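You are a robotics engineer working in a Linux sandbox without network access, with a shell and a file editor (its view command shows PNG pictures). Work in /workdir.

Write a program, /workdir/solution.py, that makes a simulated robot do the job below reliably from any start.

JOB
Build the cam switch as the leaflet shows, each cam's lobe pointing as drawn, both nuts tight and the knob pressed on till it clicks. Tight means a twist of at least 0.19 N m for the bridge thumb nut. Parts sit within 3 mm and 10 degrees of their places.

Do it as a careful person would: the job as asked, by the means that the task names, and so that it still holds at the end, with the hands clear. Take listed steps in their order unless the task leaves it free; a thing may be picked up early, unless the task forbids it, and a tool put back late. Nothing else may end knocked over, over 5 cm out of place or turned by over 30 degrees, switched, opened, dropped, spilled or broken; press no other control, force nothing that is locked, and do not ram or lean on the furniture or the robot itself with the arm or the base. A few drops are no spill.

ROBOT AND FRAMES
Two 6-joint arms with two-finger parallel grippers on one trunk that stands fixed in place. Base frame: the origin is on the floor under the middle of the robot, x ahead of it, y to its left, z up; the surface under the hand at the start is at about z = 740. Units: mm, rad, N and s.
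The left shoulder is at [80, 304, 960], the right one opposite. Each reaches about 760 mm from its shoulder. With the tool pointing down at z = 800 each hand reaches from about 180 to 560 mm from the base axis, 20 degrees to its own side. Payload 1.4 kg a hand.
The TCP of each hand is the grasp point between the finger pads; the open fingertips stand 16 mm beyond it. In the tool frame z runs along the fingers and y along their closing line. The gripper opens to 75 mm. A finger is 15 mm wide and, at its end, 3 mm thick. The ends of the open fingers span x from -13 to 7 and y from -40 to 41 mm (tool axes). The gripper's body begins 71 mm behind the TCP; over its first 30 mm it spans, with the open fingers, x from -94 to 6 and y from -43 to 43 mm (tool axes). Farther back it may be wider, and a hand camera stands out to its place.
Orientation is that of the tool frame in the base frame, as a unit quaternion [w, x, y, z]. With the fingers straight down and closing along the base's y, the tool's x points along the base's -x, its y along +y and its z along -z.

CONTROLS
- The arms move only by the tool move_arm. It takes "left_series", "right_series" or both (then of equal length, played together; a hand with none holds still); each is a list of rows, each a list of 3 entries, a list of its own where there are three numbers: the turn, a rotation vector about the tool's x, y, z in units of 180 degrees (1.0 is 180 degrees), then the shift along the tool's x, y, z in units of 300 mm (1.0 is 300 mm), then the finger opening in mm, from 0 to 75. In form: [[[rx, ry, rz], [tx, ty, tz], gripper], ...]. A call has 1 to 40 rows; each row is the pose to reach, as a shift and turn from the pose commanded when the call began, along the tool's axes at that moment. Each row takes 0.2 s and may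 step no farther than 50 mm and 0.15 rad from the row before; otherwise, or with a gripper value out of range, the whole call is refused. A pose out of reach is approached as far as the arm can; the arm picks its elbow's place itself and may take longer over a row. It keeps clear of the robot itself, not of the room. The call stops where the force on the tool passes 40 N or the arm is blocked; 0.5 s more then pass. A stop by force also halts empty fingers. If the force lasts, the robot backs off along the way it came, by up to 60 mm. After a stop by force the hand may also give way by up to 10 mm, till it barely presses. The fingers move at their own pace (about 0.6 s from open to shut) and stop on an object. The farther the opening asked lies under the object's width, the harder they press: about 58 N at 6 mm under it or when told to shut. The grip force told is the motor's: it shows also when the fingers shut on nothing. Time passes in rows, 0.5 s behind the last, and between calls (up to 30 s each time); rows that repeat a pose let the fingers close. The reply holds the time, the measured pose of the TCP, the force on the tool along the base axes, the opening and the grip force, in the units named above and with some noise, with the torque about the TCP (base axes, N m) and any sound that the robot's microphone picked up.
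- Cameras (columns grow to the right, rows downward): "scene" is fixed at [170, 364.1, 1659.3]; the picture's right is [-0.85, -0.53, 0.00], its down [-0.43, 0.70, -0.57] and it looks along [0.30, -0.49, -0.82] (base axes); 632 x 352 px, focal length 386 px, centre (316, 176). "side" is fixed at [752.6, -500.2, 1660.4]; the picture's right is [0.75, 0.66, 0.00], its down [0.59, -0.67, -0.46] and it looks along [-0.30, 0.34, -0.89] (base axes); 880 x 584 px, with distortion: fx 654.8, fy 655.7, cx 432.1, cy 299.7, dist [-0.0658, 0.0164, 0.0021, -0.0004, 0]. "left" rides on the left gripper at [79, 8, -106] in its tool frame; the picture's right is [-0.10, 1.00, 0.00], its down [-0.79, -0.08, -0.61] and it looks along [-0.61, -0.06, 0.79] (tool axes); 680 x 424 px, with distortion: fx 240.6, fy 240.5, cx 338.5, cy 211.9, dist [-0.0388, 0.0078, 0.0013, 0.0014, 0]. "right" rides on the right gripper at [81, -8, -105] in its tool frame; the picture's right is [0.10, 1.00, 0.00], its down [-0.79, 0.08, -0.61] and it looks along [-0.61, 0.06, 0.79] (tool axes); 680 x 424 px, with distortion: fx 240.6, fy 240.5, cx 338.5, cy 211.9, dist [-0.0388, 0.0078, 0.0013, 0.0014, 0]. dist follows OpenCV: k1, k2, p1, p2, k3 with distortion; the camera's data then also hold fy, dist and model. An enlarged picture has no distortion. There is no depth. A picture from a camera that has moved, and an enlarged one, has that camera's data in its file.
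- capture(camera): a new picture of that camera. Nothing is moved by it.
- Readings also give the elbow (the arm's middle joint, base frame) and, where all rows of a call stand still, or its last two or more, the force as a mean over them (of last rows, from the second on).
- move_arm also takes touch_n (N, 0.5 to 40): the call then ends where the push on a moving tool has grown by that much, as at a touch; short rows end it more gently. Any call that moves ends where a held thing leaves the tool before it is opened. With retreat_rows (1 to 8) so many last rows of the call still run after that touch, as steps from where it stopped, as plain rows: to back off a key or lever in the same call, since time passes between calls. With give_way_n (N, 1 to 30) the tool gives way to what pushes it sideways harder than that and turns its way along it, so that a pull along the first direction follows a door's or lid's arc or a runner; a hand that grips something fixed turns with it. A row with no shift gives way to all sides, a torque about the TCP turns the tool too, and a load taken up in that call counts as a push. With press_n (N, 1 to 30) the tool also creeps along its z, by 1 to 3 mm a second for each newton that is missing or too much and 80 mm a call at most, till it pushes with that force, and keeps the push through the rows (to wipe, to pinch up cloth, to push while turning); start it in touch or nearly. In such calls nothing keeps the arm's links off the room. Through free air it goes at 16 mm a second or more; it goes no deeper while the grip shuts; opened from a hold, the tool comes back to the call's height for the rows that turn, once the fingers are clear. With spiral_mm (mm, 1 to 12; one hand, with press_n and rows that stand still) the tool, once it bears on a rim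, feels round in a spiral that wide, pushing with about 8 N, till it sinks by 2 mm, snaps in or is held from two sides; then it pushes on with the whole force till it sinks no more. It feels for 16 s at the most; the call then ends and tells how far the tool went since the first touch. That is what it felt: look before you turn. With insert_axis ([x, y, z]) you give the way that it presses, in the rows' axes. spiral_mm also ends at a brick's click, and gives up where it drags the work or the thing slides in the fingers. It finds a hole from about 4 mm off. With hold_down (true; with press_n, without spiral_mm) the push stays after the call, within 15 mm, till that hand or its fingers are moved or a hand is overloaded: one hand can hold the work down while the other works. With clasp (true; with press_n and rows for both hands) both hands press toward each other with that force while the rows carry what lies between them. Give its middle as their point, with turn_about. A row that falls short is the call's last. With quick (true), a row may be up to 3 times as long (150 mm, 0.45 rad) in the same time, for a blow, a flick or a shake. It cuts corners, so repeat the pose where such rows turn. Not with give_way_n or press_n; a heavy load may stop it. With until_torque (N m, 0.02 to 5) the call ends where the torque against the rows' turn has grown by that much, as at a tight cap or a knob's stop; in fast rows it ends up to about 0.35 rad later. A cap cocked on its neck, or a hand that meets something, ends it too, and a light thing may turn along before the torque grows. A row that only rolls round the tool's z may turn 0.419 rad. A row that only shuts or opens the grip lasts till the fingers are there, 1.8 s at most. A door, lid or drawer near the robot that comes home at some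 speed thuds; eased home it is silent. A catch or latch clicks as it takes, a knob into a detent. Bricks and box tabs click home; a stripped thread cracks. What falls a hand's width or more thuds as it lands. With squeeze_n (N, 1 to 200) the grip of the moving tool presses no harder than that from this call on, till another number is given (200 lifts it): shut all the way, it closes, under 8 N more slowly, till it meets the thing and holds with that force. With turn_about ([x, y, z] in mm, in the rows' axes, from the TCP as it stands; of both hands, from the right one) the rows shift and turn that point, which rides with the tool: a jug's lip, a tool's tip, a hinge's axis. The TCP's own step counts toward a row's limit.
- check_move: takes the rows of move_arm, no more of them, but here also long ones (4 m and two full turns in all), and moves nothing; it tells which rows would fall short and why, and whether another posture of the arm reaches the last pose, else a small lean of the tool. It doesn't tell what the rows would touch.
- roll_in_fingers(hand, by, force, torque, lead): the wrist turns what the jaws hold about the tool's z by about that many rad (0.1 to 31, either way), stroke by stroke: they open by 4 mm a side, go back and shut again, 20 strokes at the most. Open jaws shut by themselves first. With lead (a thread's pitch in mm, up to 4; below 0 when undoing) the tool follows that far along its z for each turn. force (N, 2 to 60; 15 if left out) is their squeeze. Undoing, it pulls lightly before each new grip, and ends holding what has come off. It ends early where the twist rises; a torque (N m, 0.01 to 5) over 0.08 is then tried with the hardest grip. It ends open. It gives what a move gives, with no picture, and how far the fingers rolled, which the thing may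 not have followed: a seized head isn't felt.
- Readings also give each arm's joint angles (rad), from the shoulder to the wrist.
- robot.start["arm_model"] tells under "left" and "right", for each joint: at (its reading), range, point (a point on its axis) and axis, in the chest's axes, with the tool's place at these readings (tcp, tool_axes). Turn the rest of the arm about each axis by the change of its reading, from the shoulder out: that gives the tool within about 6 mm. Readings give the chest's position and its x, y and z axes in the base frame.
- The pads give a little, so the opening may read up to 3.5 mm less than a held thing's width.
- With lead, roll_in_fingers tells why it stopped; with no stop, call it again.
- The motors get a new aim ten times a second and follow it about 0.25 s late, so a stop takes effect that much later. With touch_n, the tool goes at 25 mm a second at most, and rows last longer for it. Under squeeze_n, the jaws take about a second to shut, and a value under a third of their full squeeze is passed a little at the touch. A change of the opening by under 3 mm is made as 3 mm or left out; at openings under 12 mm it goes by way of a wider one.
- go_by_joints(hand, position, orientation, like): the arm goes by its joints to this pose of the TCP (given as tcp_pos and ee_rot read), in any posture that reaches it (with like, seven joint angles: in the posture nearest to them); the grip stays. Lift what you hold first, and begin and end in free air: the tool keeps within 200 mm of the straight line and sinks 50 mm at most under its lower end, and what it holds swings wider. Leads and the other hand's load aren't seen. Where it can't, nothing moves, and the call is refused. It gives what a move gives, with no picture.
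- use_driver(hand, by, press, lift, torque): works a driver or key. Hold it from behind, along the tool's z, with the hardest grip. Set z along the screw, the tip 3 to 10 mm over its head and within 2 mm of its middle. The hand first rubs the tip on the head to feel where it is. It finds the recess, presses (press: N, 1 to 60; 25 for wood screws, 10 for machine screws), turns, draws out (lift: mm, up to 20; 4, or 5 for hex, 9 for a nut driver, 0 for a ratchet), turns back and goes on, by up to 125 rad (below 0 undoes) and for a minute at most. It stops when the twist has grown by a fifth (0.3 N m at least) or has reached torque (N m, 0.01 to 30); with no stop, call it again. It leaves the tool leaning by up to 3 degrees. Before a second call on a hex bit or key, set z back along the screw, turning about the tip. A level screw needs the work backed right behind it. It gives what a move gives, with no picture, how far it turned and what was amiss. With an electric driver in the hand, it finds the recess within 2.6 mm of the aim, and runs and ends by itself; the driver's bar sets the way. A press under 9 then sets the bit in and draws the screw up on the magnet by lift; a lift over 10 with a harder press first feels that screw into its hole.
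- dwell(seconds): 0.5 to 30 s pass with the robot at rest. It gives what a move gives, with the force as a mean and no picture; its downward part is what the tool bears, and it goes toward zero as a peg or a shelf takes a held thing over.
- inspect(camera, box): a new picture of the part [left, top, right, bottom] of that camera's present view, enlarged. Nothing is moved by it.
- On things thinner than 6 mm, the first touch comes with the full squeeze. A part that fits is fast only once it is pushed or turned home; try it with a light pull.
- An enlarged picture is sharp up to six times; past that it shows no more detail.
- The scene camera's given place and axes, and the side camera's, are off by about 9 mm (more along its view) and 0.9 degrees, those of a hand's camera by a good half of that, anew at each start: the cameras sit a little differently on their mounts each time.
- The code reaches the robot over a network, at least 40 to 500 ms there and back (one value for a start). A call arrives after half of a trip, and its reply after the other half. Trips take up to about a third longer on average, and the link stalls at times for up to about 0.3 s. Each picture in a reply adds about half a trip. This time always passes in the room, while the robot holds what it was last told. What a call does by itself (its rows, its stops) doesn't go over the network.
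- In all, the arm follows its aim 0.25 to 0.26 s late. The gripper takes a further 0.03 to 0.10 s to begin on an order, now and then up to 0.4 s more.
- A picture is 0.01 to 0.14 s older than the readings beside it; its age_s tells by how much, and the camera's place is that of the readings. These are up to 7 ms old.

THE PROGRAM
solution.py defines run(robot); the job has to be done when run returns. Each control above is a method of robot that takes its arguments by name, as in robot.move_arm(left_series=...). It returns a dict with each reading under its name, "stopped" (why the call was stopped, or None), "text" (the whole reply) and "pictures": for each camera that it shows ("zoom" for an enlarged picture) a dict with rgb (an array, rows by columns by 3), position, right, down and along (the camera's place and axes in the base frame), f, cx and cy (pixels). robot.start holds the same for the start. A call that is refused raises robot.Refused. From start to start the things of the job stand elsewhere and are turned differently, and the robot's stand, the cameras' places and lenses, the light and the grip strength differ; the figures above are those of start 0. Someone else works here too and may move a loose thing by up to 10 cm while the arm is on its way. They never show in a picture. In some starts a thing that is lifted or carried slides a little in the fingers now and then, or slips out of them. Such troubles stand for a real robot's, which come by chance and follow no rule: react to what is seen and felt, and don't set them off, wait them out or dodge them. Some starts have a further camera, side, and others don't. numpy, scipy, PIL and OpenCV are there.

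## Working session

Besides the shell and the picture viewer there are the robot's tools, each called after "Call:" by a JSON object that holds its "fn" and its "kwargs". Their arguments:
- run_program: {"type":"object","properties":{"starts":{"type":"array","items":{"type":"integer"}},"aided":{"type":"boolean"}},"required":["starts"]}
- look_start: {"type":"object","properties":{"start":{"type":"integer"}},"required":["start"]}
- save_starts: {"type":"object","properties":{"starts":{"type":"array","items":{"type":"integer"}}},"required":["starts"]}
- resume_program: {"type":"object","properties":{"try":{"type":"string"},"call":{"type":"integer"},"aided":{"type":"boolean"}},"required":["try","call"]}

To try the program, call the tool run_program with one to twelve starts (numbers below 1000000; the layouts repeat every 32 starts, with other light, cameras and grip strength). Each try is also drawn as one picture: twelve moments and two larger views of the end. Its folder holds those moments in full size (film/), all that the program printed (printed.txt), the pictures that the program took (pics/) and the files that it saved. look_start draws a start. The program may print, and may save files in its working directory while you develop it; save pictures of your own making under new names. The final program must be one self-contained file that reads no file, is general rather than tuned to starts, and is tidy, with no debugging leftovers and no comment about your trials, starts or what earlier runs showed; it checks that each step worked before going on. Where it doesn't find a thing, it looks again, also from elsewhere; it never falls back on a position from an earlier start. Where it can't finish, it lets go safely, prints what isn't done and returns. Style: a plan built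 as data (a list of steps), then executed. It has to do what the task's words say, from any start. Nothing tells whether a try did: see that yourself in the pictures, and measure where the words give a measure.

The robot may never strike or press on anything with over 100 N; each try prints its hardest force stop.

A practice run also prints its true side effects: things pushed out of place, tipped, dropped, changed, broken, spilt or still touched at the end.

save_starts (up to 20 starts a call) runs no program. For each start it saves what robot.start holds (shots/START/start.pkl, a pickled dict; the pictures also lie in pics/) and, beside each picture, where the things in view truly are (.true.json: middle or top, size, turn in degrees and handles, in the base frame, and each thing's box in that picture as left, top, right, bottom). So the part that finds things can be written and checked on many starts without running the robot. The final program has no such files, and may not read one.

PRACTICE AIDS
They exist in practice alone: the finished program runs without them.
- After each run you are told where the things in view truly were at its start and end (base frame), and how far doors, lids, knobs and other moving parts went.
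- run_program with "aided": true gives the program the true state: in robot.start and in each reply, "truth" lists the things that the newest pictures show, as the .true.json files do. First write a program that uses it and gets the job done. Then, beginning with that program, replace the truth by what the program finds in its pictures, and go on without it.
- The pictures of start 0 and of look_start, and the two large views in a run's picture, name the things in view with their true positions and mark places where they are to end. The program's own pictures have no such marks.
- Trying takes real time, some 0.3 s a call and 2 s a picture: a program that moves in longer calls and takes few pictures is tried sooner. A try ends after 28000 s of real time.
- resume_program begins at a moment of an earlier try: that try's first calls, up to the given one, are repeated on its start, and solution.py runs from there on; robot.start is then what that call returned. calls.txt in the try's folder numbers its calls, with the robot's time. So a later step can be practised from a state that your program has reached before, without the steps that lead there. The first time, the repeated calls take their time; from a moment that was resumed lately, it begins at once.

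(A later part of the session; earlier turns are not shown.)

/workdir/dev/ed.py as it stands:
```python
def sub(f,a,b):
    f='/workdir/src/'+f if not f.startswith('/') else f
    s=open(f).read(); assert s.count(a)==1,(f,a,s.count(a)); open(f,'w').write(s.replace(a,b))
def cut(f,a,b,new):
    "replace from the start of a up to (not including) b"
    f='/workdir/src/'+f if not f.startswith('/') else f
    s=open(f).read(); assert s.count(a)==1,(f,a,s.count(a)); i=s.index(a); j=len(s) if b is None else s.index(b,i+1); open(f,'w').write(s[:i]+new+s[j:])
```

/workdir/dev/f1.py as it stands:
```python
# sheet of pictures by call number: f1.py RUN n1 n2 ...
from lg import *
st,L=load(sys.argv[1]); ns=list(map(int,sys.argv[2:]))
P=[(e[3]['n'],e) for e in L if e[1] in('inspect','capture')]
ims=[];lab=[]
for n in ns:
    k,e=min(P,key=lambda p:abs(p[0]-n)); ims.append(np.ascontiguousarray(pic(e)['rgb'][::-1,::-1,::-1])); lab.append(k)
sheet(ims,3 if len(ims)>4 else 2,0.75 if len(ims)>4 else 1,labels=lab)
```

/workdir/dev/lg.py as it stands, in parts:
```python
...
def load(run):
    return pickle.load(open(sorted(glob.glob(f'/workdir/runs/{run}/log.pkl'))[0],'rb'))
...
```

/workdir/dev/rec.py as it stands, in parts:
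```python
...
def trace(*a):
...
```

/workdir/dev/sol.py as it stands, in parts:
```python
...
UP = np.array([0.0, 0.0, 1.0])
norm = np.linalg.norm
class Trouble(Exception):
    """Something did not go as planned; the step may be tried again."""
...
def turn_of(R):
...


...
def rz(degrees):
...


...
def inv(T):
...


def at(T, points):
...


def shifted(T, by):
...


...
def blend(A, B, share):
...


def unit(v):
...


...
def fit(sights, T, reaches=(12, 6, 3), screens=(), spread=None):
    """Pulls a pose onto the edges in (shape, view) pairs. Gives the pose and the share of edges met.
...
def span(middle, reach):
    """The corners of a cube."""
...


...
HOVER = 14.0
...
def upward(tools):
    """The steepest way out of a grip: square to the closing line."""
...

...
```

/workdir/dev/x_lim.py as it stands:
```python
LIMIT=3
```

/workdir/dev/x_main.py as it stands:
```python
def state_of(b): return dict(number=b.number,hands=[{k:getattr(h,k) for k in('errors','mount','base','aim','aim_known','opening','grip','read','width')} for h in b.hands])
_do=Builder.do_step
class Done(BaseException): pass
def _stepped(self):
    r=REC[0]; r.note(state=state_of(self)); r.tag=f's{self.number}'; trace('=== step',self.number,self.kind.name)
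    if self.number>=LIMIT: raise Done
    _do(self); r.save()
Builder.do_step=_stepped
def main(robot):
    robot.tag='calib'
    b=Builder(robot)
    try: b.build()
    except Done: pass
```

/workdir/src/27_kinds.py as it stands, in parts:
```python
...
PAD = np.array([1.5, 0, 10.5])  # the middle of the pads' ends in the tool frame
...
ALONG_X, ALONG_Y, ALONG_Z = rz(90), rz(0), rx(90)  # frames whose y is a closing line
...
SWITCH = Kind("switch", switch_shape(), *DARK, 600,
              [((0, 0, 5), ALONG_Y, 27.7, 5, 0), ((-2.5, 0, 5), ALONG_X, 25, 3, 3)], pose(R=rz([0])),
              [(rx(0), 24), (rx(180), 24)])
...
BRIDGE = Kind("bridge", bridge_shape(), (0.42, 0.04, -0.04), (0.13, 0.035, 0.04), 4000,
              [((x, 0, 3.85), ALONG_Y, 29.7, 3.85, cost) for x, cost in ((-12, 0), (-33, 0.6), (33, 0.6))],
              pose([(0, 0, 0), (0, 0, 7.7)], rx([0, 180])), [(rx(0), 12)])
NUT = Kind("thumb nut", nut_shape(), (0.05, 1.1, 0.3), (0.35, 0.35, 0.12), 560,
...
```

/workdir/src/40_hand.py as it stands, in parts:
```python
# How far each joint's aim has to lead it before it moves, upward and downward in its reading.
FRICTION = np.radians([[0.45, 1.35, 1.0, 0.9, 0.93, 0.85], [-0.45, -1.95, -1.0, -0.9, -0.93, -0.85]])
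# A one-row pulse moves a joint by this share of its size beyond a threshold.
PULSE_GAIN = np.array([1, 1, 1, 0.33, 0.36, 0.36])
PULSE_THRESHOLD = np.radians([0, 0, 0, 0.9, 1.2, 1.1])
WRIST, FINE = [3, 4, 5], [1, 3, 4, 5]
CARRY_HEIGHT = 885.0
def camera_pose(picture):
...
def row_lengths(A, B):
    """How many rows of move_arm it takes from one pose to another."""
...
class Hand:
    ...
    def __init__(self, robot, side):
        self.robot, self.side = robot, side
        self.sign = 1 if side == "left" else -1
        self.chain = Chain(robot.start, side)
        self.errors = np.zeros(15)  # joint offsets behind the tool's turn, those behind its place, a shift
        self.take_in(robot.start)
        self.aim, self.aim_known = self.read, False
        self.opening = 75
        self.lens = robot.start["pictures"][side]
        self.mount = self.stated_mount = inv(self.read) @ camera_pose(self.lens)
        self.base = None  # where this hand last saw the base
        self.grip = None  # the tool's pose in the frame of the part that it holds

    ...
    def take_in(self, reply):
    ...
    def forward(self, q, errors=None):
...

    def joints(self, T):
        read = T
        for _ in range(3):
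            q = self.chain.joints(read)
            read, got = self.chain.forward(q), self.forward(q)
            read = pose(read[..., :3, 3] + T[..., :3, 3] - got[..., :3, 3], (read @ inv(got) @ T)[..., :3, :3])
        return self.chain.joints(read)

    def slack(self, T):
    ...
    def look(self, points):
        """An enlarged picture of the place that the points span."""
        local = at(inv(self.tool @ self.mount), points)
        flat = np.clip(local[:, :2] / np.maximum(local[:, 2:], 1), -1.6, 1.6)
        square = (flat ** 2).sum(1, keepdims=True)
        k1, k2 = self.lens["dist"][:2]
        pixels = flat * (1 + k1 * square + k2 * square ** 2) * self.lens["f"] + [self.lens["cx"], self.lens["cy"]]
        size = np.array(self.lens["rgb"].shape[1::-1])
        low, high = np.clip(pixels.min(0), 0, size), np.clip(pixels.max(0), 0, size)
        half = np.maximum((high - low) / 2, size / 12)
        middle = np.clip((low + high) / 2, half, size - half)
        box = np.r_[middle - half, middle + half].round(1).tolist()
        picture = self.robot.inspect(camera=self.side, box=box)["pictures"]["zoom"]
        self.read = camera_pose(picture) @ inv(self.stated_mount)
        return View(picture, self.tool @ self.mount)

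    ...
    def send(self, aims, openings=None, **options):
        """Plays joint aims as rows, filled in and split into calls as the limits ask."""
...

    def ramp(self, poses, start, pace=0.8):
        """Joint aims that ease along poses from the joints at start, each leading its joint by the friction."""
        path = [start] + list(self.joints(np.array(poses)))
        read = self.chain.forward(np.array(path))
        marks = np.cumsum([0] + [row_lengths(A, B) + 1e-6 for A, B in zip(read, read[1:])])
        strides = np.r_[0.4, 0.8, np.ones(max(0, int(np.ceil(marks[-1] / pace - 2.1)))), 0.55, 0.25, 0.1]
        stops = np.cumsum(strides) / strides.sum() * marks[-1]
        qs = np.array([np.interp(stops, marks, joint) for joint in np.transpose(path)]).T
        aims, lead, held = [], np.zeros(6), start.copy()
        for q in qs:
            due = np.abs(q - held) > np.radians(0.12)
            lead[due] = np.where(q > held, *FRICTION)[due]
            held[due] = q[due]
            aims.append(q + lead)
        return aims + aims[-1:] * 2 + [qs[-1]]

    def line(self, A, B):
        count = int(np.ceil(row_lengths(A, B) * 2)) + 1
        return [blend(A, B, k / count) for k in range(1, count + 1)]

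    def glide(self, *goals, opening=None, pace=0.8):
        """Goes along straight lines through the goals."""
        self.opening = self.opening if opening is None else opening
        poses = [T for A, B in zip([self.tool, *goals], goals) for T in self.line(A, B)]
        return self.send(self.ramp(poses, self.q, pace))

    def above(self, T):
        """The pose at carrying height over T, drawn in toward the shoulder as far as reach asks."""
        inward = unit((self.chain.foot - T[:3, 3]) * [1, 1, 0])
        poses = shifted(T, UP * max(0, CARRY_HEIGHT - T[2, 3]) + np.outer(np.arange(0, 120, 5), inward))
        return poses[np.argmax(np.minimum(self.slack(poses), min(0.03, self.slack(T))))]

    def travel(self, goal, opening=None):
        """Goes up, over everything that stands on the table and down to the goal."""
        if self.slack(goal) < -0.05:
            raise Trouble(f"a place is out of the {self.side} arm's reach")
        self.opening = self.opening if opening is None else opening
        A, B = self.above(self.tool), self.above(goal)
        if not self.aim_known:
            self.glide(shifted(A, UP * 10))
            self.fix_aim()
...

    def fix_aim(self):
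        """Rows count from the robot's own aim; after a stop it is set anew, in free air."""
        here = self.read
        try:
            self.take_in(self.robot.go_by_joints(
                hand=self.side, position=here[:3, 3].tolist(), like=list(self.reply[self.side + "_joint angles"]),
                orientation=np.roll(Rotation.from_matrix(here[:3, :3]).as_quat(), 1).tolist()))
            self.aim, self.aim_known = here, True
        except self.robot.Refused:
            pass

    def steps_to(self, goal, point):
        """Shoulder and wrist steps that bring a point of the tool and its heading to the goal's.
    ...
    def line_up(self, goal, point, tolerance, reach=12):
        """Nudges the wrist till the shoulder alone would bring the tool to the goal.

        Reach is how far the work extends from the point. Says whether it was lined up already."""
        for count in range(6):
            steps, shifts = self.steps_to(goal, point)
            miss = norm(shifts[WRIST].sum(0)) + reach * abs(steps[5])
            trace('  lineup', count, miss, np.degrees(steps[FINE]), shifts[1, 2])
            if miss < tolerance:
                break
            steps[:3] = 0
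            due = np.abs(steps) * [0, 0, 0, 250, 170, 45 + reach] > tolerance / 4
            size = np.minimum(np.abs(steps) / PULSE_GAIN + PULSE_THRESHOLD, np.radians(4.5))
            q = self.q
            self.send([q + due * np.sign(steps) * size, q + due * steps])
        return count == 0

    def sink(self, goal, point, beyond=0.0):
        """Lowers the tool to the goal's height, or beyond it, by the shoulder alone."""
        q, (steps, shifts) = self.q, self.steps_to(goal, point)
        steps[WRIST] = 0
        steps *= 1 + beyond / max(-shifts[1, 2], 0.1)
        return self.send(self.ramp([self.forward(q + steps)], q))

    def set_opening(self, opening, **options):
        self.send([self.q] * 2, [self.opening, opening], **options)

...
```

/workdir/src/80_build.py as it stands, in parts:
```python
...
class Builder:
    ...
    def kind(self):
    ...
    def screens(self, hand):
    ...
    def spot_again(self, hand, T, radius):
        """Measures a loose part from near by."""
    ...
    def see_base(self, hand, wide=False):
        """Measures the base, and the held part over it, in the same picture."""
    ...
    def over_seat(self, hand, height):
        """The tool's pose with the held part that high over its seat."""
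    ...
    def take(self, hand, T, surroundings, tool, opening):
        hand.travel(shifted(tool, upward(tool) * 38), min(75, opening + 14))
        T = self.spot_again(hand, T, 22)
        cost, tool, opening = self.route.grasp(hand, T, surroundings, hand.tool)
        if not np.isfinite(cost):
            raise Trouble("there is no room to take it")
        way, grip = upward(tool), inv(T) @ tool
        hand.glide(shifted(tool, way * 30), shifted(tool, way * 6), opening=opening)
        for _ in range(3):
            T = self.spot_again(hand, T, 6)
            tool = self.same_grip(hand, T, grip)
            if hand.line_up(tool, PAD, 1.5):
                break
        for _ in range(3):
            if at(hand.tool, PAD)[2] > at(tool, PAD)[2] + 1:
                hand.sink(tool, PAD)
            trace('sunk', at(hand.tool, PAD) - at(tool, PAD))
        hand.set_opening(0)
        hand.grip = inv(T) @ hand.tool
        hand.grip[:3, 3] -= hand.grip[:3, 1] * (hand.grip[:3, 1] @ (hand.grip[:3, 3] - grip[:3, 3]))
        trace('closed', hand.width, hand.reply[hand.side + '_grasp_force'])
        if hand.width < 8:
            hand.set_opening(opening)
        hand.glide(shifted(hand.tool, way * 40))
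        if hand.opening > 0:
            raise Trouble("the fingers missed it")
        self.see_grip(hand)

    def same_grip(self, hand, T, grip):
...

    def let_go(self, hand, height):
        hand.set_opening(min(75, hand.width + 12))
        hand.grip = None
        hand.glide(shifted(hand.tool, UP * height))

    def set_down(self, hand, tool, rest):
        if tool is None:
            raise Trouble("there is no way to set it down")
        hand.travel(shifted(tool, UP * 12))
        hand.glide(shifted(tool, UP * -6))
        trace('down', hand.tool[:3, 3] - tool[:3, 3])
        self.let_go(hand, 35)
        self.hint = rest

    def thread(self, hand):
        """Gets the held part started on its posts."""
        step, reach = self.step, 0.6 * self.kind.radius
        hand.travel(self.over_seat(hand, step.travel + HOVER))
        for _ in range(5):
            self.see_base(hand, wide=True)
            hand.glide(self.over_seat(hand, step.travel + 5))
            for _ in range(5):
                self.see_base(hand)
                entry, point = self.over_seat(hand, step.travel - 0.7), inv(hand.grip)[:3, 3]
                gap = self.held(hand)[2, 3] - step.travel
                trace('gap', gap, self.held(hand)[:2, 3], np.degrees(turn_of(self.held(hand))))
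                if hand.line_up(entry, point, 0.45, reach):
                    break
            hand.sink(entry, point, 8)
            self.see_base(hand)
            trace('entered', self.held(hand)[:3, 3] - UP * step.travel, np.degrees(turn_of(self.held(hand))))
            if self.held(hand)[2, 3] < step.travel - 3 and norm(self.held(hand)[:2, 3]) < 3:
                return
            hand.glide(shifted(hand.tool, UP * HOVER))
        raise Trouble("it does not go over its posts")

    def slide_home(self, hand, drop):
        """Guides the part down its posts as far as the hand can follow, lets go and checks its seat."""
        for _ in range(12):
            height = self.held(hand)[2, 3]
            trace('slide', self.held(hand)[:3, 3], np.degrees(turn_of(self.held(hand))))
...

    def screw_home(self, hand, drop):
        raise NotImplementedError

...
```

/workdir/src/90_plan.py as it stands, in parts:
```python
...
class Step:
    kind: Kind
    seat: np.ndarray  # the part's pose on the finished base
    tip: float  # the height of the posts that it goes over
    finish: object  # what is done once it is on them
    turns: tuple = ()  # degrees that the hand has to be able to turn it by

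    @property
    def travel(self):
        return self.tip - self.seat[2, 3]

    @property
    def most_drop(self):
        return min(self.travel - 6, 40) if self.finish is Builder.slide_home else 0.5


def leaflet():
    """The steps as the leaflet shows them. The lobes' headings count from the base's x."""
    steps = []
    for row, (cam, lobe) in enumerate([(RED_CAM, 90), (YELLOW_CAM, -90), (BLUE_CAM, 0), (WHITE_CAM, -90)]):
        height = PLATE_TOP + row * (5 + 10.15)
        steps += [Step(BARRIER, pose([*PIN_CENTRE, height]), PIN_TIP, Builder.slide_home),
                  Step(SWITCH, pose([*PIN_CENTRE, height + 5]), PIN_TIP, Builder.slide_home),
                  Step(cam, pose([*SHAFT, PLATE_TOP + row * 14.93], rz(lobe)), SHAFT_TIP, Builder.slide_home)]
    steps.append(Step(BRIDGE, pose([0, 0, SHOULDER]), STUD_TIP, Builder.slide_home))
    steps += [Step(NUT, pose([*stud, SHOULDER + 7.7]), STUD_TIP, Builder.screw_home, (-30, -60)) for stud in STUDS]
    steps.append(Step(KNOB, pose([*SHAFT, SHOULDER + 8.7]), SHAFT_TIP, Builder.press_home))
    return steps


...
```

View /workdir/v/m.png

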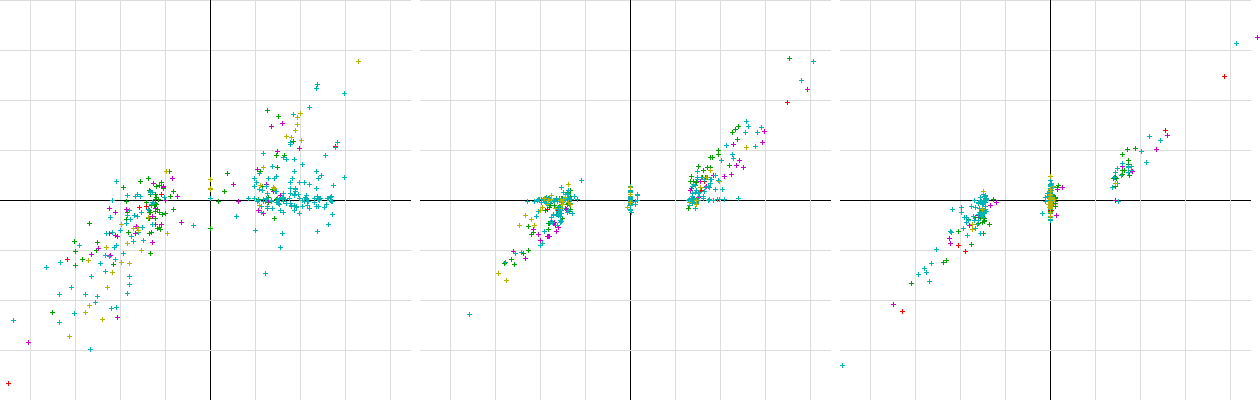

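```bash
cd /workdir
PYTHONPATH=dev python3 - <<'E'
from ed import *
cut('40_hand.py','# How far each joint','# A one-row','''# How far each joint's aim has to lead it before it moves, upward and downward in its reading,
# and how much farther for each metre that the arm is stretched out.
FRICTION = np.radians([[0.5, 0.55, 0.9, 0.95, 0.95, 0.8], [-0.5, -0.5, -1.15, -1.0, -0.95, -0.85]])
FRICTION_GROWTH = np.radians([[0, 2.45, 0, 0, 0, 0], [0, -3.3, 0, 0, 0, 0]])
''')
sub('40_hand.py','''        self.take_in(robot.start)
''','''        self.friction = np.zeros((2, 6))  # what this arm has beyond the usual
        self.take_in(robot.start)
''')
sub('40_hand.py','''        self.base = None  #''','''        self.looks = 0
        self.base = None  #''')
sub('40_hand.py','''        self.read = camera_pose(picture) @ inv(self.stated_mount)
''','''        self.looks += 1
        self.stated_mount = blend(self.stated_mount, inv(self.read) @ camera_pose(picture), 1 / min(self.looks, 15))
        self.read = camera_pose(picture) @ inv(self.stated_mount)
''')
cut('40_hand.py','    def ramp(self','    def fix_aim','''    def ramp(self, poses, start, pace=0.8):
        """Joint aims that ease along poses from the joints at start, each leading its joint by the friction."""
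        path = [start] + list(self.joints(np.array(poses)))
        read = self.chain.forward(np.array(path))
        marks = np.cumsum([0] + [row_lengths(A, B) + 1e-6 for A, B in zip(read, read[1:])])
        strides = np.r_[0.4, 0.8, np.ones(max(0, int(np.ceil(marks[-1] / pace - 2.1)))), 0.55, 0.25, 0.1]
        stops = np.cumsum(strides) / strides.sum() * marks[-1]
        qs = np.array([np.interp(stops, marks, joint) for joint in np.transpose(path)]).T
        aims, way, held = [], np.zeros(6), start.copy()
        for q in qs:
            due = np.abs(q - held) > np.radians(0.15)
            way[due], held[due] = np.sign(q - held)[due], q[due]
            leads = FRICTION + self.friction + FRICTION_GROWTH * self.chain.stretch(q) / 1000
            aims.append(q + np.select([way > 0, way < 0], leads))
        return aims + aims[-1:] * 2 + [qs[-1]]

    def follow(self, poses, free=True, opening=None):
        """Goes along poses, changing the opening at the highest. A free move also teaches the friction."""
        aims = self.ramp(poses, self.q)
        heights = self.chain.forward(np.array(aims))[:, 2, 3]
        risen = np.maximum.accumulate(heights > heights.max() - 8)
        if not self.send(aims, np.where(risen, self.opening if opening is None else opening, self.opening)):
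            raise Trouble(f"the {self.side} arm was stopped on its way")
        if free:
            lead, short = aims[-2] - aims[-1], np.clip(aims[-1] - self.q, -0.008, 0.008)
            self.friction = np.clip(self.friction + 0.2 * short * [lead > 0, lead < 0], -0.009, 0.009)

    @staticmethod
    def line(A, B):
        count = int(np.ceil(row_lengths(A, B) * 2)) + 1
        return [blend(A, B, k / count) for k in range(1, count + 1)]

    def glide(self, *goals, **options):
        """Goes along straight lines through the goals."""
        self.follow([T for A, B in zip([self.tool, *goals], goals) for T in self.line(A, B)], **options)

    def climb(self, T):
        """Poses from T straight up to carrying height, drawn in toward the shoulder only where reach asks."""
        inward = unit((self.chain.foot - T[:3, 3]) * [1, 1, 0])
        ups = np.arange(0, max(1, CARRY_HEIGHT + 5 - T[2, 3]), 10)
        poses = shifted(T, ups[:, None, None] * UP + np.outer(np.arange(0, 120, 3), inward))
        return list(poses[np.arange(len(ups)), np.argmax(np.minimum(self.slack(poses), min(0.01, self.slack(T))), 1)])

    def travel(self, goal, opening=None):
        """Goes up, over everything that stands on the table and down to the goal."""
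        if self.slack(goal) < -0.05:
            raise Trouble(f"a place is out of the {self.side} arm's reach")
        if not self.aim_known:
            self.follow(self.climb(shifted(self.tool, UP * 10)), free=False)
            self.fix_aim()
        up, down = self.climb(self.tool), self.climb(goal)[::-1]
        share = np.linspace(0, 1, 20)[1:-1, None]
        over = self.forward(self.joints(up[-1]) * (1 - share) + self.joints(down[0]) * share)
        over[:, 2, 3] = np.maximum(over[:, 2, 3], min(up[-1][2, 3], down[0][2, 3]))
        self.follow(up + list(over) + down, opening=opening)

''')
cut('40_hand.py','    def sink(self','    def set_opening','''    def swung(self, T, height):
        """Where the shoulder alone takes a tool pose when it lifts the fingertips by that height."""
        q, step = self.joints(T), np.eye(6)[1] * 1e-3
        return self.forward(q + step * height / (at(self.forward(q + step), PAD) - at(T, PAD))[2])

    def sink(self, depth):
        self.follow([self.swung(self.tool, -depth)], free=False)

''')
sub('40_hand.py','for count in range(6):\n            steps, shifts','for count in range(3):\n            steps, shifts')
cut('40_hand.py','PULSE_GAIN =','WRIST, FINE','''PULSE_GAIN = np.array([1, 1, 1, 0.5, 0.48, 0.42])
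PULSE_THRESHOLD = np.radians([0, 0, 0, 1.05, 1.3, 1.15])
''')
sub('30_chain.py','''    def joints(self, T):''','''    def stretch(self, q):
        return self.links[0] * np.sin(q[1]) + self.links[1] * np.sin(q[1] + q[2] - self.crook)

    def joints(self, T):''')
sub('27_kinds.py','((-2.5, 0, 5), ALONG_X, 25, 3, 3)]','((-2.5, 0, 5), ALONG_X, 25, 3, 4)] + [((0, 0, 5), rz(skew), 32, 5, 2.5) for skew in (-25, 25)]')
sub('27_kinds.py','(33, 0.6))],','(33, 0.6))]\n              + [((0, 0, 3.85), rz(skew), 44, 3.85, 2.5) for skew in (-32, 32)],')
cut('80_build.py','        way, grip = upward(tool), inv(T) @ tool','        hand.set_opening(0)','''        way, grip = upward(tool), inv(T) @ tool
        hand.glide(shifted(tool, way * 30), hand.swung(tool, 7), opening=opening)
        for _ in range(3):
            T = self.spot_again(hand, T, 6)
            tool = self.same_grip(hand, T, grip)
            if hand.line_up(tool, PAD, 1.5):
                break
        for extra in (1, 2.5, 4):
            left = at(hand.tool, PAD)[2] - at(tool, PAD)[2]
            if left > 1:
                hand.sink(left + extra)
                trace('sunk', left, at(hand.tool, PAD) - at(tool, PAD))
''')
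cut('80_build.py','    def let_go(','    def screw_home','''    def let_go(self, hand, height):
        hand.set_opening(min(75, hand.width + 12))
        hand.grip = None
        hand.glide(shifted(hand.tool, UP * height))

    def set_down(self, hand, tool, rest):
        if tool is None:
            raise Trouble("there is no way to set it down")
        hand.travel(shifted(tool, UP * 12))
        hand.glide(shifted(tool, UP * -6), free=False)
        trace('down', hand.tool[:3, 3] - tool[:3, 3])
        self.let_go(hand, 35)
        self.hint = rest

    def thread(self, hand):
        """Gets the held part started on its posts."""
        step = self.step
        hand.travel(hand.swung(self.over_seat(hand, step.travel), HOVER))
        self.see_base(hand, wide=True)
        for patience in range(20):
            entry, point = self.over_seat(hand, step.travel - 0.5), inv(hand.grip)[:3, 3]
            steps, shifts = hand.steps_to(entry, point)
            gap = -shifts[1, 2]
            trace('gap', gap, self.held(hand)[:2, 3], np.degrees(turn_of(self.held(hand))))
            if not 3 < gap < HOVER + 6 or np.abs(steps[WRIST]).max() > np.radians(1.5):
                hand.glide(hand.swung(entry, 10 + max(0, 3 - gap) / 2), free=gap > 3)
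            elif hand.line_up(entry, point, step.play * (1 + patience / 30), 0.6 * self.kind.radius):
                hand.sink(gap + 9)
                self.see_base(hand)
                trace('entered', self.held(hand)[:3, 3] - UP * step.travel, np.degrees(turn_of(self.held(hand))))
                if self.held(hand)[2, 3] < step.travel - 2.5 and norm(self.held(hand)[:2, 3]) < 3.5:
                    return
                hand.glide(shifted(hand.tool, UP * HOVER))
            self.see_base(hand)
        raise Trouble("it does not go over its posts")

    def slide_home(self, hand, drop):
        """Guides the part down its posts as far as the hand can follow, lets go and checks its seat."""
        stalls = 0
        while stalls < 3 and (height := self.held(hand)[2, 3]) > drop + 2.5:
            hand.glide(self.over_seat(hand, max(height - 16, drop) - 2 * stalls), free=False)
            trace('slide', self.held(hand)[:3, 3], np.degrees(turn_of(self.held(hand))))
            if self.held(hand)[2, 3] > height - 1.5:
                stalls += 1
                self.see_base(hand)
        self.let_go(hand, self.step.travel + 2 * HOVER - self.held(hand)[2, 3])
        self.see_base(hand, wide=True)
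        seat = hand.base @ self.step.seat
        view = hand.look(span(at(seat, self.kind.middle), self.kind.radius))
        T, score = fit([(self.kind.shape, view)], seat, (12, 6, 3, 3), self.screens(hand))
        trace('SEATED', self.number, score, (inv(seat) @ T)[:3, 3], np.degrees(turn_of(inv(seat) @ T)))

''')
sub('90_plan.py','''    finish: object''','''    play: float  # how far off it may be when it meets them
    finish: object''')
s=open('src/90_plan.py').read().replace('PIN_TIP, Builder','PIN_TIP, 0.6, Builder').replace('SHAFT_TIP, Builder.slide','SHAFT_TIP, 1.3, Builder.slide').replace('STUD_TIP, Builder','STUD_TIP, 0.7, Builder').replace('SHAFT_TIP, Builder.press','SHAFT_TIP, 0.6, Builder.press'); open('src/90_plan.py','w').write(s)
sub('/workdir/dev/x_main.py',"'errors','mount',","'errors','mount','stated_mount','looks','friction',")
E
echo "LIMIT=13" > dev/x_lim.py; dev/build.sh dev/rec.py dev/x_main.py dev/x_lim.py; cd dev; python3 e3.py 3 13 17 20 26 9 | sed 's/|2re.*|12br/|12br/' | cut -c1-150
```

```text
3 17 0ba(0.6,2.8) L1.1 L1.1 L1.1 L1.1|1sw(0.3,2.4) L2.7 L0.3 L0.4 L2.3|12br(0.2,1.1) R8.2|13th(0.0,inf) L0.2 L0.5|14th(0.5,0.9) |15kn(0.2,0.9) 
13 13 0ba(0.2,1.4) L0.6 L0.6 L0.6 L0.6|1sw(0.1,1.1) L0.1 L8.8 L0.1 L0.1|12br(0.0,0.5) R4.4|13th(0.0,1.4) L0.4 L0.5|14th(0.0,0.3) |15kn(0.0,0.6) 
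17 13 0ba(2.8,0.9) L3.8 L3.8 L3.8 L3.8|1sw(1.8,0.8) L3.3 L3.4 L3.0 R2.4|12br(0.4,0.4) R9.0|13th(0.2,1.1) L0.2 L0.5|14th(0.4,0.2) |15kn(0.2,0.4) 
20 16 0ba(0.8,0.4) L1.3 L1.3 L1.3 L1.3|1sw(0.5,0.3) L2.3 L0.5 L0.5 L0.5|12br(0.2,0.0) R8.1|13th(0.0,0.2) L0.9 L0.6|14th(0.6,0.0) |15kn(0.4,0.0) 
26 13 0ba(0.2,inf) L0.6 L0.6 L0.6 L0.6|1sw(0.1,2.6) L0.7 L2.7 L0.1 L0.1|12br(0.0,0.9) R7.8|13th(0.0,inf) L0.0 L0.2|14th(0.2,0.6) |15kn(0.0,0.9) 
9 13 0ba(0.6,0.6) L1.2 L1.2 L1.2 L1.2|1sw(0.3,0.5) L8.0 L2.3 L0.3 L0.3|12br(0.2,0.1) R2.3|13th(0.0,0.4) L0.0 L0.0|14th(0.5,0.0) |15kn(0.2,0.0) 
```

Call:
{"fn": "run_program", "kwargs": {"starts": [0,2,9,15,20]}}

```text
start 0: the program ran to its end; ended at 822 s after 499 calls; force stops 0; side effects: none; picture: runs/018_start0/film.png
truly, at the start (base frame, mm): cam switch base middle [502.0, -123.0, 789.0], turned -94.0 degrees; fibre barrier middle [550.0, 183.0, 757.0], turned -90.0 degrees; lever switch middle [665.0, 189.0, 745.0], turned 38.0 degrees; red cam middle [474.0, -306.0, 756.0], turned -25.0 degrees; fibre barrier middle [550.0, 131.0, 757.0], turned -90.0 degrees; lever switch middle [665.0, 109.0, 745.0], turned -117.0 degrees; yellow cam middle [460.0, -427.0, 756.0], turned 31.0 degrees; fibre barrier middle [550.0, 79.0, 757.0], turned -90.0 degrees; lever switch middle [424.0, 190.0, 747.0], turned 0.0 degrees; blue cam middle [562.0, -442.0, 752.0], turned -124.0 degrees; fibre barrier middle [550.0, 27.0, 757.0], turned -90.0 degrees; lever switch middle [480.0, 28.0, 753.0], turned -90.0 degrees; white cam middle [541.0, -273.0, 756.0], turned 0.0 degrees; switch bridge middle [603.0, -335.0, 752.0], turned -90.0 degrees; bridge thumb nut middle [437.0, 256.0, 747.0], turned -125.0 degrees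; bridge thumb nut middle [603.0, 58.0, 755.0], turned 118.0 degrees
truly, at the end (base frame, mm): cam switch base middle [502.0, -124.0, 789.0], turned -94.0 degrees; fibre barrier middle [503.0, -107.0, 804.0], turned -95.0 degrees; lever switch middle [504.0, -105.0, 812.0], turned -94.0 degrees; red cam middle [505.0, -137.0, 764.0], turned -4.0 degrees; fibre barrier middle [503.0, -107.0, 774.0], turned -95.0 degrees; lever switch middle [504.0, -105.0, 797.0], turned -95.0 degrees; yellow cam middle [498.0, -136.0, 779.0], turned 176.0 degrees; fibre barrier middle [504.0, -106.0, 789.0], turned -95.0 degrees; lever switch middle [503.0, -105.0, 766.0], turned -94.0 degrees; blue cam middle [501.0, -140.0, 794.0], turned -94.0 degrees; fibre barrier middle [504.0, -107.0, 758.0], turned -94.0 degrees; lever switch middle [504.0, -105.0, 781.0], turned -94.0 degrees; white cam middle [497.0, -137.0, 810.0], turned 175.0 degrees; switch bridge middle [502.0, -123.0, 823.0], turned -95.0 degrees; bridge thumb nut middle [437.0, 256.0, 747.0], turned -125.0 degrees; bridge thumb nut middle [603.0, 58.0, 755.0], turned 118.0 degrees
real 1434 cpu 62 1010

start 2: the program ran to its end; ended at 1011 s after 572 calls; force stops 0; side effects: none; picture: runs/018_start2/film.png
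truly, at the start (base frame, mm): cam switch base middle [487.0, 66.0, 789.0], turned -107.0 degrees; fibre barrier middle [550.0, 383.0, 757.0], turned -90.0 degrees; lever switch middle [488.0, 390.0, 753.0], turned -36.0 degrees; red cam middle [477.0, -73.0, 756.0], turned 0.0 degrees; fibre barrier middle [550.0, 331.0, 757.0], turned -90.0 degrees; lever switch middle [494.0, 459.0, 745.0], turned -130.0 degrees; yellow cam middle [477.0, -277.0, 748.0], turned 118.0 degrees; fibre barrier middle [550.0, 279.0, 757.0], turned -90.0 degrees; lever switch middle [480.0, 280.0, 753.0], turned -90.0 degrees; blue cam middle [542.0, -169.0, 756.0], turned 153.0 degrees; fibre barrier middle [550.0, 227.0, 757.0], turned -90.0 degrees; lever switch middle [480.0, 228.0, 753.0], turned -90.0 degrees; white cam middle [553.0, -102.0, 756.0], turned 66.0 degrees; switch bridge middle [603.0, -135.0, 752.0], turned -90.0 degrees; bridge thumb nut middle [634.0, 347.0, 755.0], turned -3.0 degrees; bridge thumb nut middle [426.0, 321.0, 751.0], turned 110.0 degrees
truly, at the end (base frame, mm): cam switch base middle [488.0, 66.0, 789.0], turned -107.0 degrees; fibre barrier middle [493.0, 82.0, 758.0], turned 74.0 degrees; lever switch middle [493.0, 84.0, 812.0], turned -107.0 degrees; red cam middle [488.0, 53.0, 764.0], turned -15.0 degrees; fibre barrier middle [493.0, 82.0, 774.0], turned 73.0 degrees; lever switch middle [494.0, 84.0, 797.0], turned -106.0 degrees; yellow cam middle [481.0, 54.0, 779.0], turned 164.0 degrees; fibre barrier middle [492.0, 82.0, 804.0], turned -107.0 degrees; lever switch middle [493.0, 83.0, 781.0], turned -106.0 degrees; blue cam middle [483.0, 50.0, 794.0], turned -106.0 degrees; lever switch middle [493.0, 84.0, 766.0], turned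 -107.0 degrees; white cam middle [481.0, 54.0, 810.0], turned 164.0 degrees; switch bridge middle [488.0, 65.0, 823.0], turned -107.0 degrees; bridge thumb nut middle [634.0, 347.0, 755.0], turned -3.0 degrees; bridge thumb nut middle [426.0, 321.0, 751.0], turned 110.0 degrees; shaft knob middle [590.0, -259.0, 748.0], turned -30.0 degrees
Step 13, bridge: the base cannot be made out
Step 13, bridge: the base cannot be made out
Step 13, bridge: the base cannot be made out
real 1803 cpu 62 1156

start 9: the program ran to its end; ended at 916 s after 503 calls; force stops 0; side effects: none; picture: runs/018_start9/film.png
truly, at the start (base frame, mm): cam switch base middle [490.0, -9.0, 789.0], turned -90.0 degrees; fibre barrier middle [550.0, 283.0, 757.0], turned -90.0 degrees; lever switch middle [632.0, 315.0, 750.0], turned 92.0 degrees; red cam middle [477.0, -173.0, 756.0], turned 0.0 degrees; fibre barrier middle [550.0, 231.0, 757.0], turned -90.0 degrees; lever switch middle [459.0, 319.0, 750.0], turned 148.0 degrees; yellow cam middle [597.0, -387.0, 748.0], turned -156.0 degrees; fibre barrier middle [550.0, 179.0, 757.0], turned -90.0 degrees; lever switch middle [428.0, 188.0, 751.0], turned -72.0 degrees; blue cam middle [483.0, -355.0, 748.0], turned -95.0 degrees; fibre barrier middle [550.0, 127.0, 757.0], turned -90.0 degrees; lever switch middle [480.0, 129.0, 753.0], turned -90.0 degrees; white cam middle [555.0, -188.0, 756.0], turned 38.0 degrees; switch bridge middle [633.0, -241.0, 752.0], turned -104.0 degrees; bridge thumb nut middle [574.0, 346.0, 747.0], turned -87.0 degrees; bridge thumb nut middle [479.0, 170.0, 755.0], turned 7.0 degrees
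truly, at the end (base frame, mm): cam switch base middle [490.0, -9.0, 789.0], turned -90.0 degrees; fibre barrier middle [490.0, 8.0, 804.0], turned -90.0 degrees; lever switch middle [490.0, 9.0, 812.0], turned -90.0 degrees; red cam middle [493.0, -22.0, 764.0], turned 0.0 degrees; fibre barrier middle [491.0, 7.0, 789.0], turned -90.0 degrees; lever switch middle [490.0, 9.0, 781.0], turned -90.0 degrees; yellow cam middle [487.0, -23.0, 779.0], turned 180.0 degrees; fibre barrier middle [490.0, 8.0, 774.0], turned -90.0 degrees; lever switch middle [490.0, 9.0, 766.0], turned -90.0 degrees; blue cam middle [491.0, -26.0, 794.0], turned -90.0 degrees; fibre barrier middle [490.0, 7.0, 758.0], turned -89.0 degrees; lever switch middle [490.0, 9.0, 797.0], turned -90.0 degrees; white cam middle [487.0, -22.0, 810.0], turned -180.0 degrees; switch bridge middle [490.0, -10.0, 823.0], turned -90.0 degrees; bridge thumb nut middle [574.0, 346.0, 747.0], turned -87.0 degrees; bridge thumb nut middle [479.0, 170.0, 755.0], turned 7.0 degrees
Step 11, switch: it cannot be made out in the hand
real 1540 cpu 65 1017

start 15: the program ran to its end; ended at 1510 s after 1230 calls; force stops 0; side effects: cs barrier0 is still touched; picture: runs/018_start15/film.png
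truly, at the start (base frame, mm): cam switch base middle [510.0, -22.0, 789.0], turned -80.0 degrees; fibre barrier middle [550.0, 283.0, 757.0], turned -90.0 degrees; lever switch middle [468.0, 306.0, 753.0], turned 139.0 degrees; red cam middle [477.0, -173.0, 756.0], turned 0.0 degrees; fibre barrier middle [550.0, 231.0, 757.0], turned -90.0 degrees; lever switch middle [458.0, 243.0, 753.0], turned -50.0 degrees; yellow cam middle [549.0, -267.0, 756.0], turned -164.0 degrees; fibre barrier middle [550.0, 179.0, 757.0], turned -90.0 degrees; lever switch middle [454.0, 187.0, 753.0], turned -136.0 degrees; blue cam middle [477.0, -317.0, 756.0], turned 70.0 degrees; fibre barrier middle [550.0, 127.0, 757.0], turned -90.0 degrees; lever switch middle [480.0, 128.0, 753.0], turned -90.0 degrees; white cam middle [541.0, -173.0, 756.0], turned 0.0 degrees; switch bridge middle [603.0, -235.0, 752.0], turned -90.0 degrees; bridge thumb nut middle [632.0, 293.0, 755.0], turned 119.0 degrees; bridge thumb nut middle [600.0, 156.0, 755.0], turned 83.0 degrees
truly, at the end (base frame, mm): cam switch base middle [510.0, -22.0, 789.0], turned -80.0 degrees; fibre barrier middle [305.0, 327.0, 955.0], turned 0.0 degrees; lever switch middle [507.0, -3.0, 814.0], turned -80.0 degrees; red cam middle [516.0, -34.0, 764.0], turned 9.0 degrees; fibre barrier middle [507.0, -5.0, 791.0], turned -80.0 degrees; lever switch middle [507.0, -3.0, 799.0], turned -80.0 degrees; yellow cam middle [509.0, -35.0, 779.0], turned -170.0 degrees; fibre barrier middle [507.0, -4.0, 806.0], turned -80.0 degrees; lever switch middle [501.0, -9.0, 775.0], turned -153.0 degrees; blue cam middle [513.0, -38.0, 794.0], turned -80.0 degrees; fibre barrier middle [507.0, -5.0, 758.0], turned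 -80.0 degrees; lever switch middle [480.0, 128.0, 753.0], turned -90.0 degrees; white cam middle [540.0, -173.0, 756.0], turned 0.0 degrees; switch bridge middle [603.0, -235.0, 752.0], turned -90.0 degrees; bridge thumb nut middle [632.0, 293.0, 755.0], turned 119.0 degrees; bridge thumb nut middle [600.0, 156.0, 755.0], turned 83.0 degrees
Step 10, barrier: it does not go over its posts
Step 10, barrier: it does not go over its posts
Step 10, barrier: it does not go over its posts
Step 10, barrier: it does not go over its posts
Step 10, barrier: it does not go over its posts
Step 10, barrier: it does not go over its posts
Step 10, barrier: it does not go over its posts
Step 10, barrier: it does not go over its posts
Step 10, barrier: it does not go over its posts
Step 10, barrier: it does not go over its posts
Step 10, barrier: it does not go over its posts
Step 10, barrier: it does not go over its posts
Stopped: the barrier could not be fitted. Not done: barrier, switch, white cam, bridge, thumb nut, thumb nut, knob
real 4384 cpu 94 2468

start 20: the program ran to its end; ended at 36 s after 23 calls; force stops 0; side effects: none; picture: runs/018_start20/film.png
truly, at the start (base frame, mm): cam switch base middle [486.0, -36.0, 789.0], turned -88.0 degrees; fibre barrier middle [550.0, 283.0, 757.0], turned -90.0 degrees; lever switch middle [466.0, 343.0, 745.0], turned 142.0 degrees; red cam middle [477.0, -173.0, 756.0], turned 0.0 degrees; fibre barrier middle [550.0, 231.0, 757.0], turned -90.0 degrees; lever switch middle [606.0, 299.0, 753.0], turned -44.0 degrees; yellow cam middle [531.0, -287.0, 756.0], turned 59.0 degrees; fibre barrier middle [550.0, 179.0, 757.0], turned -90.0 degrees; lever switch middle [426.0, 265.0, 749.0], turned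 9.0 degrees; blue cam middle [463.0, -341.0, 752.0], turned 44.0 degrees; fibre barrier middle [550.0, 127.0, 757.0], turned -90.0 degrees; lever switch middle [480.0, 128.0, 753.0], turned -90.0 degrees; white cam middle [546.0, -220.0, 756.0], turned -148.0 degrees; switch bridge middle [660.0, -340.0, 744.0], turned 70.0 degrees; bridge thumb nut middle [673.0, 265.0, 747.0], turned -22.0 degrees; bridge thumb nut middle [643.0, 179.0, 751.0], turned 115.0 degrees
truly, at the end (base frame, mm): cam switch base middle [486.0, -36.0, 789.0], turned -88.0 degrees; fibre barrier middle [550.0, 283.0, 757.0], turned -90.0 degrees; lever switch middle [466.0, 343.0, 745.0], turned 142.0 degrees; red cam middle [477.0, -173.0, 756.0], turned 0.0 degrees; fibre barrier middle [550.0, 231.0, 757.0], turned -90.0 degrees; lever switch middle [606.0, 299.0, 753.0], turned -44.0 degrees; yellow cam middle [531.0, -287.0, 756.0], turned 59.0 degrees; fibre barrier middle [550.0, 179.0, 757.0], turned -90.0 degrees; lever switch middle [426.0, 265.0, 749.0], turned 9.0 degrees; blue cam middle [463.0, -341.0, 752.0], turned 44.0 degrees; fibre barrier middle [550.0, 127.0, 757.0], turned -90.0 degrees; lever switch middle [480.0, 128.0, 753.0], turned -90.0 degrees; white cam middle [546.0, -220.0, 756.0], turned -148.0 degrees; switch bridge middle [660.0, -340.0, 744.0], turned 70.0 degrees; bridge thumb nut middle [673.0, 265.0, 747.0], turned -22.0 degrees; bridge thumb nut middle [643.0, 179.0, 751.0], turned 115.0 degrees
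Stopped: the right arm was stopped on its way. Not done: barrier, switch, red cam, barrier, switch, yellow cam, barrier, switch, blue cam, barrier, switch, white cam, bridge, thumb nut, thumb nut, knob
Traceback (most recent call last):
  File "solution.py", line 1545, in run
    try: main(robot)
         ~~~~^^^^^^^
  File "solution.py", line 1574, in main
    try: b.build()
         ~~~~~~~^^
  File "solution.py", line 1274, in build
    hand.park()
    ~~~~~~~~~^^
  File "solution.py", line 855, in park
    self.travel(rest)
    ~~~~~~~~~~~^^^^^^
  File "solution.py", line 793, in travel
    self.follow(self.climb(shifted(self.tool, UP * 10)), free=False)
    ~~~~~~~~~~~^^^^^^^^^^^^^^^^^^^^^^^^^^^^^^^^^^^^^^^^^^^^^^^^^^^^^
  File "solution.py", line 767, in follow
    raise Trouble(f"the {self.side} arm was stopped on its way")
<run_path>.Trouble: the right arm was stopped on its way
real 45 cpu 6 45
```

```bash
cd /workdir; tail -3 runs/018_start20/trace.txt; cd dev; python3 - <<'E'
from lg import *
st,L=load('018_start20')
for e in L[-7:]:
    if e[1]!='note': print(e[3]['n'],e[1],e[3].get('stopped'),extra(e[3]),e[3].get('right_tcp_pos'),e[3].get('right_joint angles'),e[3].get('right_force'))
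    elif 'send' in e[2]: print(np.degrees(e[2]['aims'][[0,-1]]),len(e[2]['aims']))
E
cd ..; awk '/=== step 4/,/=== step 5/' runs/018_start15/trace.txt | grep -v -e lineup | cut -c1-100 | tail -22; grep -h SEATED runs/018_start{0,2,9,15}/trace.txt | awk '{$1="";$2="";$3="";print}' | tr -s ' ' | paste - - - | cut -c1-200
```

```text
[18 26] errors [0.64 1.52 0.44 1.46] [480.16 -35.7  -87.87]
[20 30] base view 0.82
[20 30] errors [0.72 1.32 0.54 1.75 0.92] [480.41 -35.86 -87.75]
21 move_arm None [] [316.2, -237.7, 1025.9] [0.201, 0.141, 0.0, 1.491, 1.506, 1.56, 0.194] [-1.0, 0.2, 0.4]
[[-34.64  42.4   58.36  62.94   2.19   3.48]
 [  7.21  -1.84 108.91  66.48   2.23   7.71]] 16
22 move_arm None ['right hand out of reach, approached as far as the arm can: row 3 (row 3: joint 4 at its end (1 is at the shoulder); short by 3.0 mm and 0.017 rad)'] [315.5, -238.0, 1028.8] [0.199, 0.143, 0.0, 1.477, 1.518, 1.56, 0.194] [-5.5, -1.6, -5.8]
[[11.45  8.23 83.67 87.67 -0.54 11.1 ]
 [11.45  8.6  82.51 88.66 -0.54 11.1 ]] 8
23 move_arm None ['right hand out of reach, approached as far as the arm can: row 1 (row 1: joint 4 at its end (1 is at the shoulder); short by 5.0 mm and 0.0 rad)'] [315.3, -237.7, 1029.1] [0.201, 0.143, 0.0, 1.477, 1.52, 1.56, 0.194] [-3.5, -0.1, -4.3]
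[[11.35  8.19 83.04 88.32 -0.65 11.01]
 [11.35  8.59 81.86 89.31 -0.65 11.01]] 8
[237 347]  base 0.73 [-1.01 -1.21 -0.26] [-0.06 -0.01 -0.15]
[237 347]  grip 0.64 27.1 [ 0.02 -0.01 -0.01] [-0.13 -0.16  0.09]
[237 347] gap 11.63 [1.5 3.5] [ 0.75 -0.86  0.19]
[241 350]  base 0.71 [0.19 0.47 0.23] [0.   0.01 0.01]
[241 350]  grip 0.66 27.1 [-0.11  0.02  0.05] [-0.02  0.15  0.02]
[241 350] gap 11.61 [2.2  1.69] [ 0.24 -1.01  0.07]
[243 353]  base 0.73 [-0.36  0.04 -0.16] [-0.02  0.   -0.02]
[243 353]  grip 0.64 27.1 [-0.08  0.01  0.07] [0.19 0.01 0.03]
[243 353] entered [-0.92 -0.4  -6.02] [-0.69  0.27  0.18]
[244 356] slide [-0.14 -0.44 18.33] [-0.1   0.02  0.12]
[245 358] slide [ 0.47  0.18 17.5 ] [ 0.27 -0.43  0.13]
[246 358]  base 0.73 [-0.62 -0.91 -0.82] [-0.03  0.03 -0.06]
[246 358]  grip 0.6 27.1 [ 0.94 -0.04 -0.5 ] [ 0.26 -0.88  0.28]
[247 360] slide [ 1.38 -0.19 17.56] [ 0.   -0.79  0.26]
[248 360]  base 0.72 [ 0.03 -0.69 -0.25] [ 0.03  0.04 -0.12]
[248 360]  grip 0.59 27.1 [-0.12  0.02  0.04] [ 0.12 -0.01  0.1 ]
[249 363] slide [ 0.64 -0.14 17.76] [ 0.16 -0.92  0.5 ]
[250 363]  base 0.72 [-0.26 -0.09 -0.1 ] [ 0.02  0.04 -0.03]
[250 363]  grip 0.62 27.1 [ 0.58  0.06 -0.21] [-0.97  0.22  0.78]
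[254 367]  base 0.73 [1.21 0.56 1.83] [ 0.08 -0.1   0.09]
[255 367] SEATED 4 0.31 [ 0.3  -0.04 -0.08] [-4.09 -0.95  2.04]
[255 367] === step 5 yellow cam
 0 0.86 [-0. 0.51 0.36] [ 0.07 -0.1 0.37]	 1 0.8 [-0.31 -0.07 0.64] [-0.34 0.27 -0. ]	 2 0.7 [ 0.46 -0.07 1.44] [-0.34 -1.25 -0.8 ]
 3 0.8 [0.15 0.46 0.28] [ 0.32 -0.61 -0.34]	 4 0.78 [-0.11 0.33 0.81] [-0.07 -0.01 -0.06]	 5 0.69 [-0.37 0.04 1.75] [-0.31 -0.93 0.56]
 6 0.8 [-0.19 0.37 0.46] [ 0.26 0.17 -1.03]	 7 0.66 [-0.19 -0.13 0.98] [-0.22 -0.8 -0.81]	 8 0.73 [ 0.29 -0.03 2.48] [-0.7 -0.78 -1.58]
 9 0.76 [ 0.14 -0.1 0.67] [ 0.18 -0.07 -0.34]	 10 0.7 [-0.07 0.39 1.03] [ 0.29 0.01 -0.21]	 11 0.74 [0.29 0.37 2.21] [-0.4 0.13 -0.22]
 12 0.91 [0.05 0.11 0.28] [ 0.08 -0.09 -0.17]	 0 0.81 [-0.17 0.32 0.43] [-0.08 -1.37 0.41]	 1 0.7 [0.48 0.02 0.07] [-0.19 -0.67 -0.04]
 2 0.69 [-0.37 0.55 0.74] [1. 0.08 2.55]	 3 0.82 [ 0. -0.05 0.12] [-0.18 -1.21 -0.22]	 4 0.71 [0.51 0.08 1.05] [ 1.51 -1.21 -0.23]
 5 0.17 [ 0.32 -0.17 -0.54] [ 2.28 -2.56 -0.24]	 6 0.78 [0.36 0.22 0.67] [-0. -1.48 0.01]	 7 0.7 [-0.34 0.21 1.08] [-0.25 0.26 0.13]
 8 0.7 [ 0.96 -0.35 2.5 ] [-0.37 -0.78 0.1 ]	 9 0.79 [ 0.38 -0.34 0.37] [ 0.49 -1.09 -0.24]	 10 0.74 [-0.47 0.05 1.02] [ 0.2 -0.7 0.16]
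 11 0.47 [0. 0.51 2.47] [-5.5 -0.59 -1.96]	 12 0.89 [-0.01 0.58 -0.38] [ 0.14 0.17 -0.03]	 0 0.82 [ 0.17 -0.28 0.36] [0.04 0.33 0.57]
 1 0.68 [0.63 0.2 0.14] [-0.06 -0.31 -0.08]	 2 0.7 [-0.24 -0.23 1.37] [-0.53 -1.2 -0.98]	 3 0.8 [-0.08 -0.11 0.5 ] [ 0.13 0.24 -0.49]
 4 0.77 [ 0.34 -0.33 0.74] [-0.21 -2.15 -0.53]	 5 0.7 [0.27 0.79 2.34] [-0.29 -1. 0.14]	 6 0.79 [0.12 0.43 0.67] [ 0.2 0.03 -0.39]
 7 0.7 [-0.16 -0.02 0.77] [-0.15 -0.64 -0.22]	 8 0.7 [0.28 0.39 2.6 ] [ 0.65 0.54 -0.67]	 9 0.81 [-0.07 0.02 0.63] [ 0.1 -0.12 -0.03]
 10 0.74 [-0.41 -0.32 0.97] [-0.3 -0.52 -0.51]	 11 0.79 [-0.47 0.16 2.5 ] [-0.78 -0.11 0.19]	 12 0.88 [ 0.4 -0.48 -0.07] [-1.38 0.24 -0.04]
 0 0.8 [ 0.02 -0.09 0.45] [ 0.14 0.4 -1.82]	 1 0.14 [-3.61 -0.08 -3.94] [ 5.34 2.68 -2.53]	 2 0.71 [-0.02 -0.31 1.12] [-0.59 -0.35 -1.25]
 3 0.22 [-2.74 -0.32 2.56] [ 3.78 -0.89 2.37]	 4 0.31 [ 0.3 -0.04 -0.08] [-4.09 -0.95 2.04]	 5 0.67 [-0.41 -0.22 1.43] [-0.01 -0.63 -0.21]
 6 0.35 [-3.49 -0.04 3.68] [ 4.12 -0.93 1.12]	 7 0.41 [0.36 0.09 0.64] [ 0.06 -0.49 0.56]	 8 0.66 [0.13 0.26 0.95] [ 0.2 -1.22 -0.11]
```

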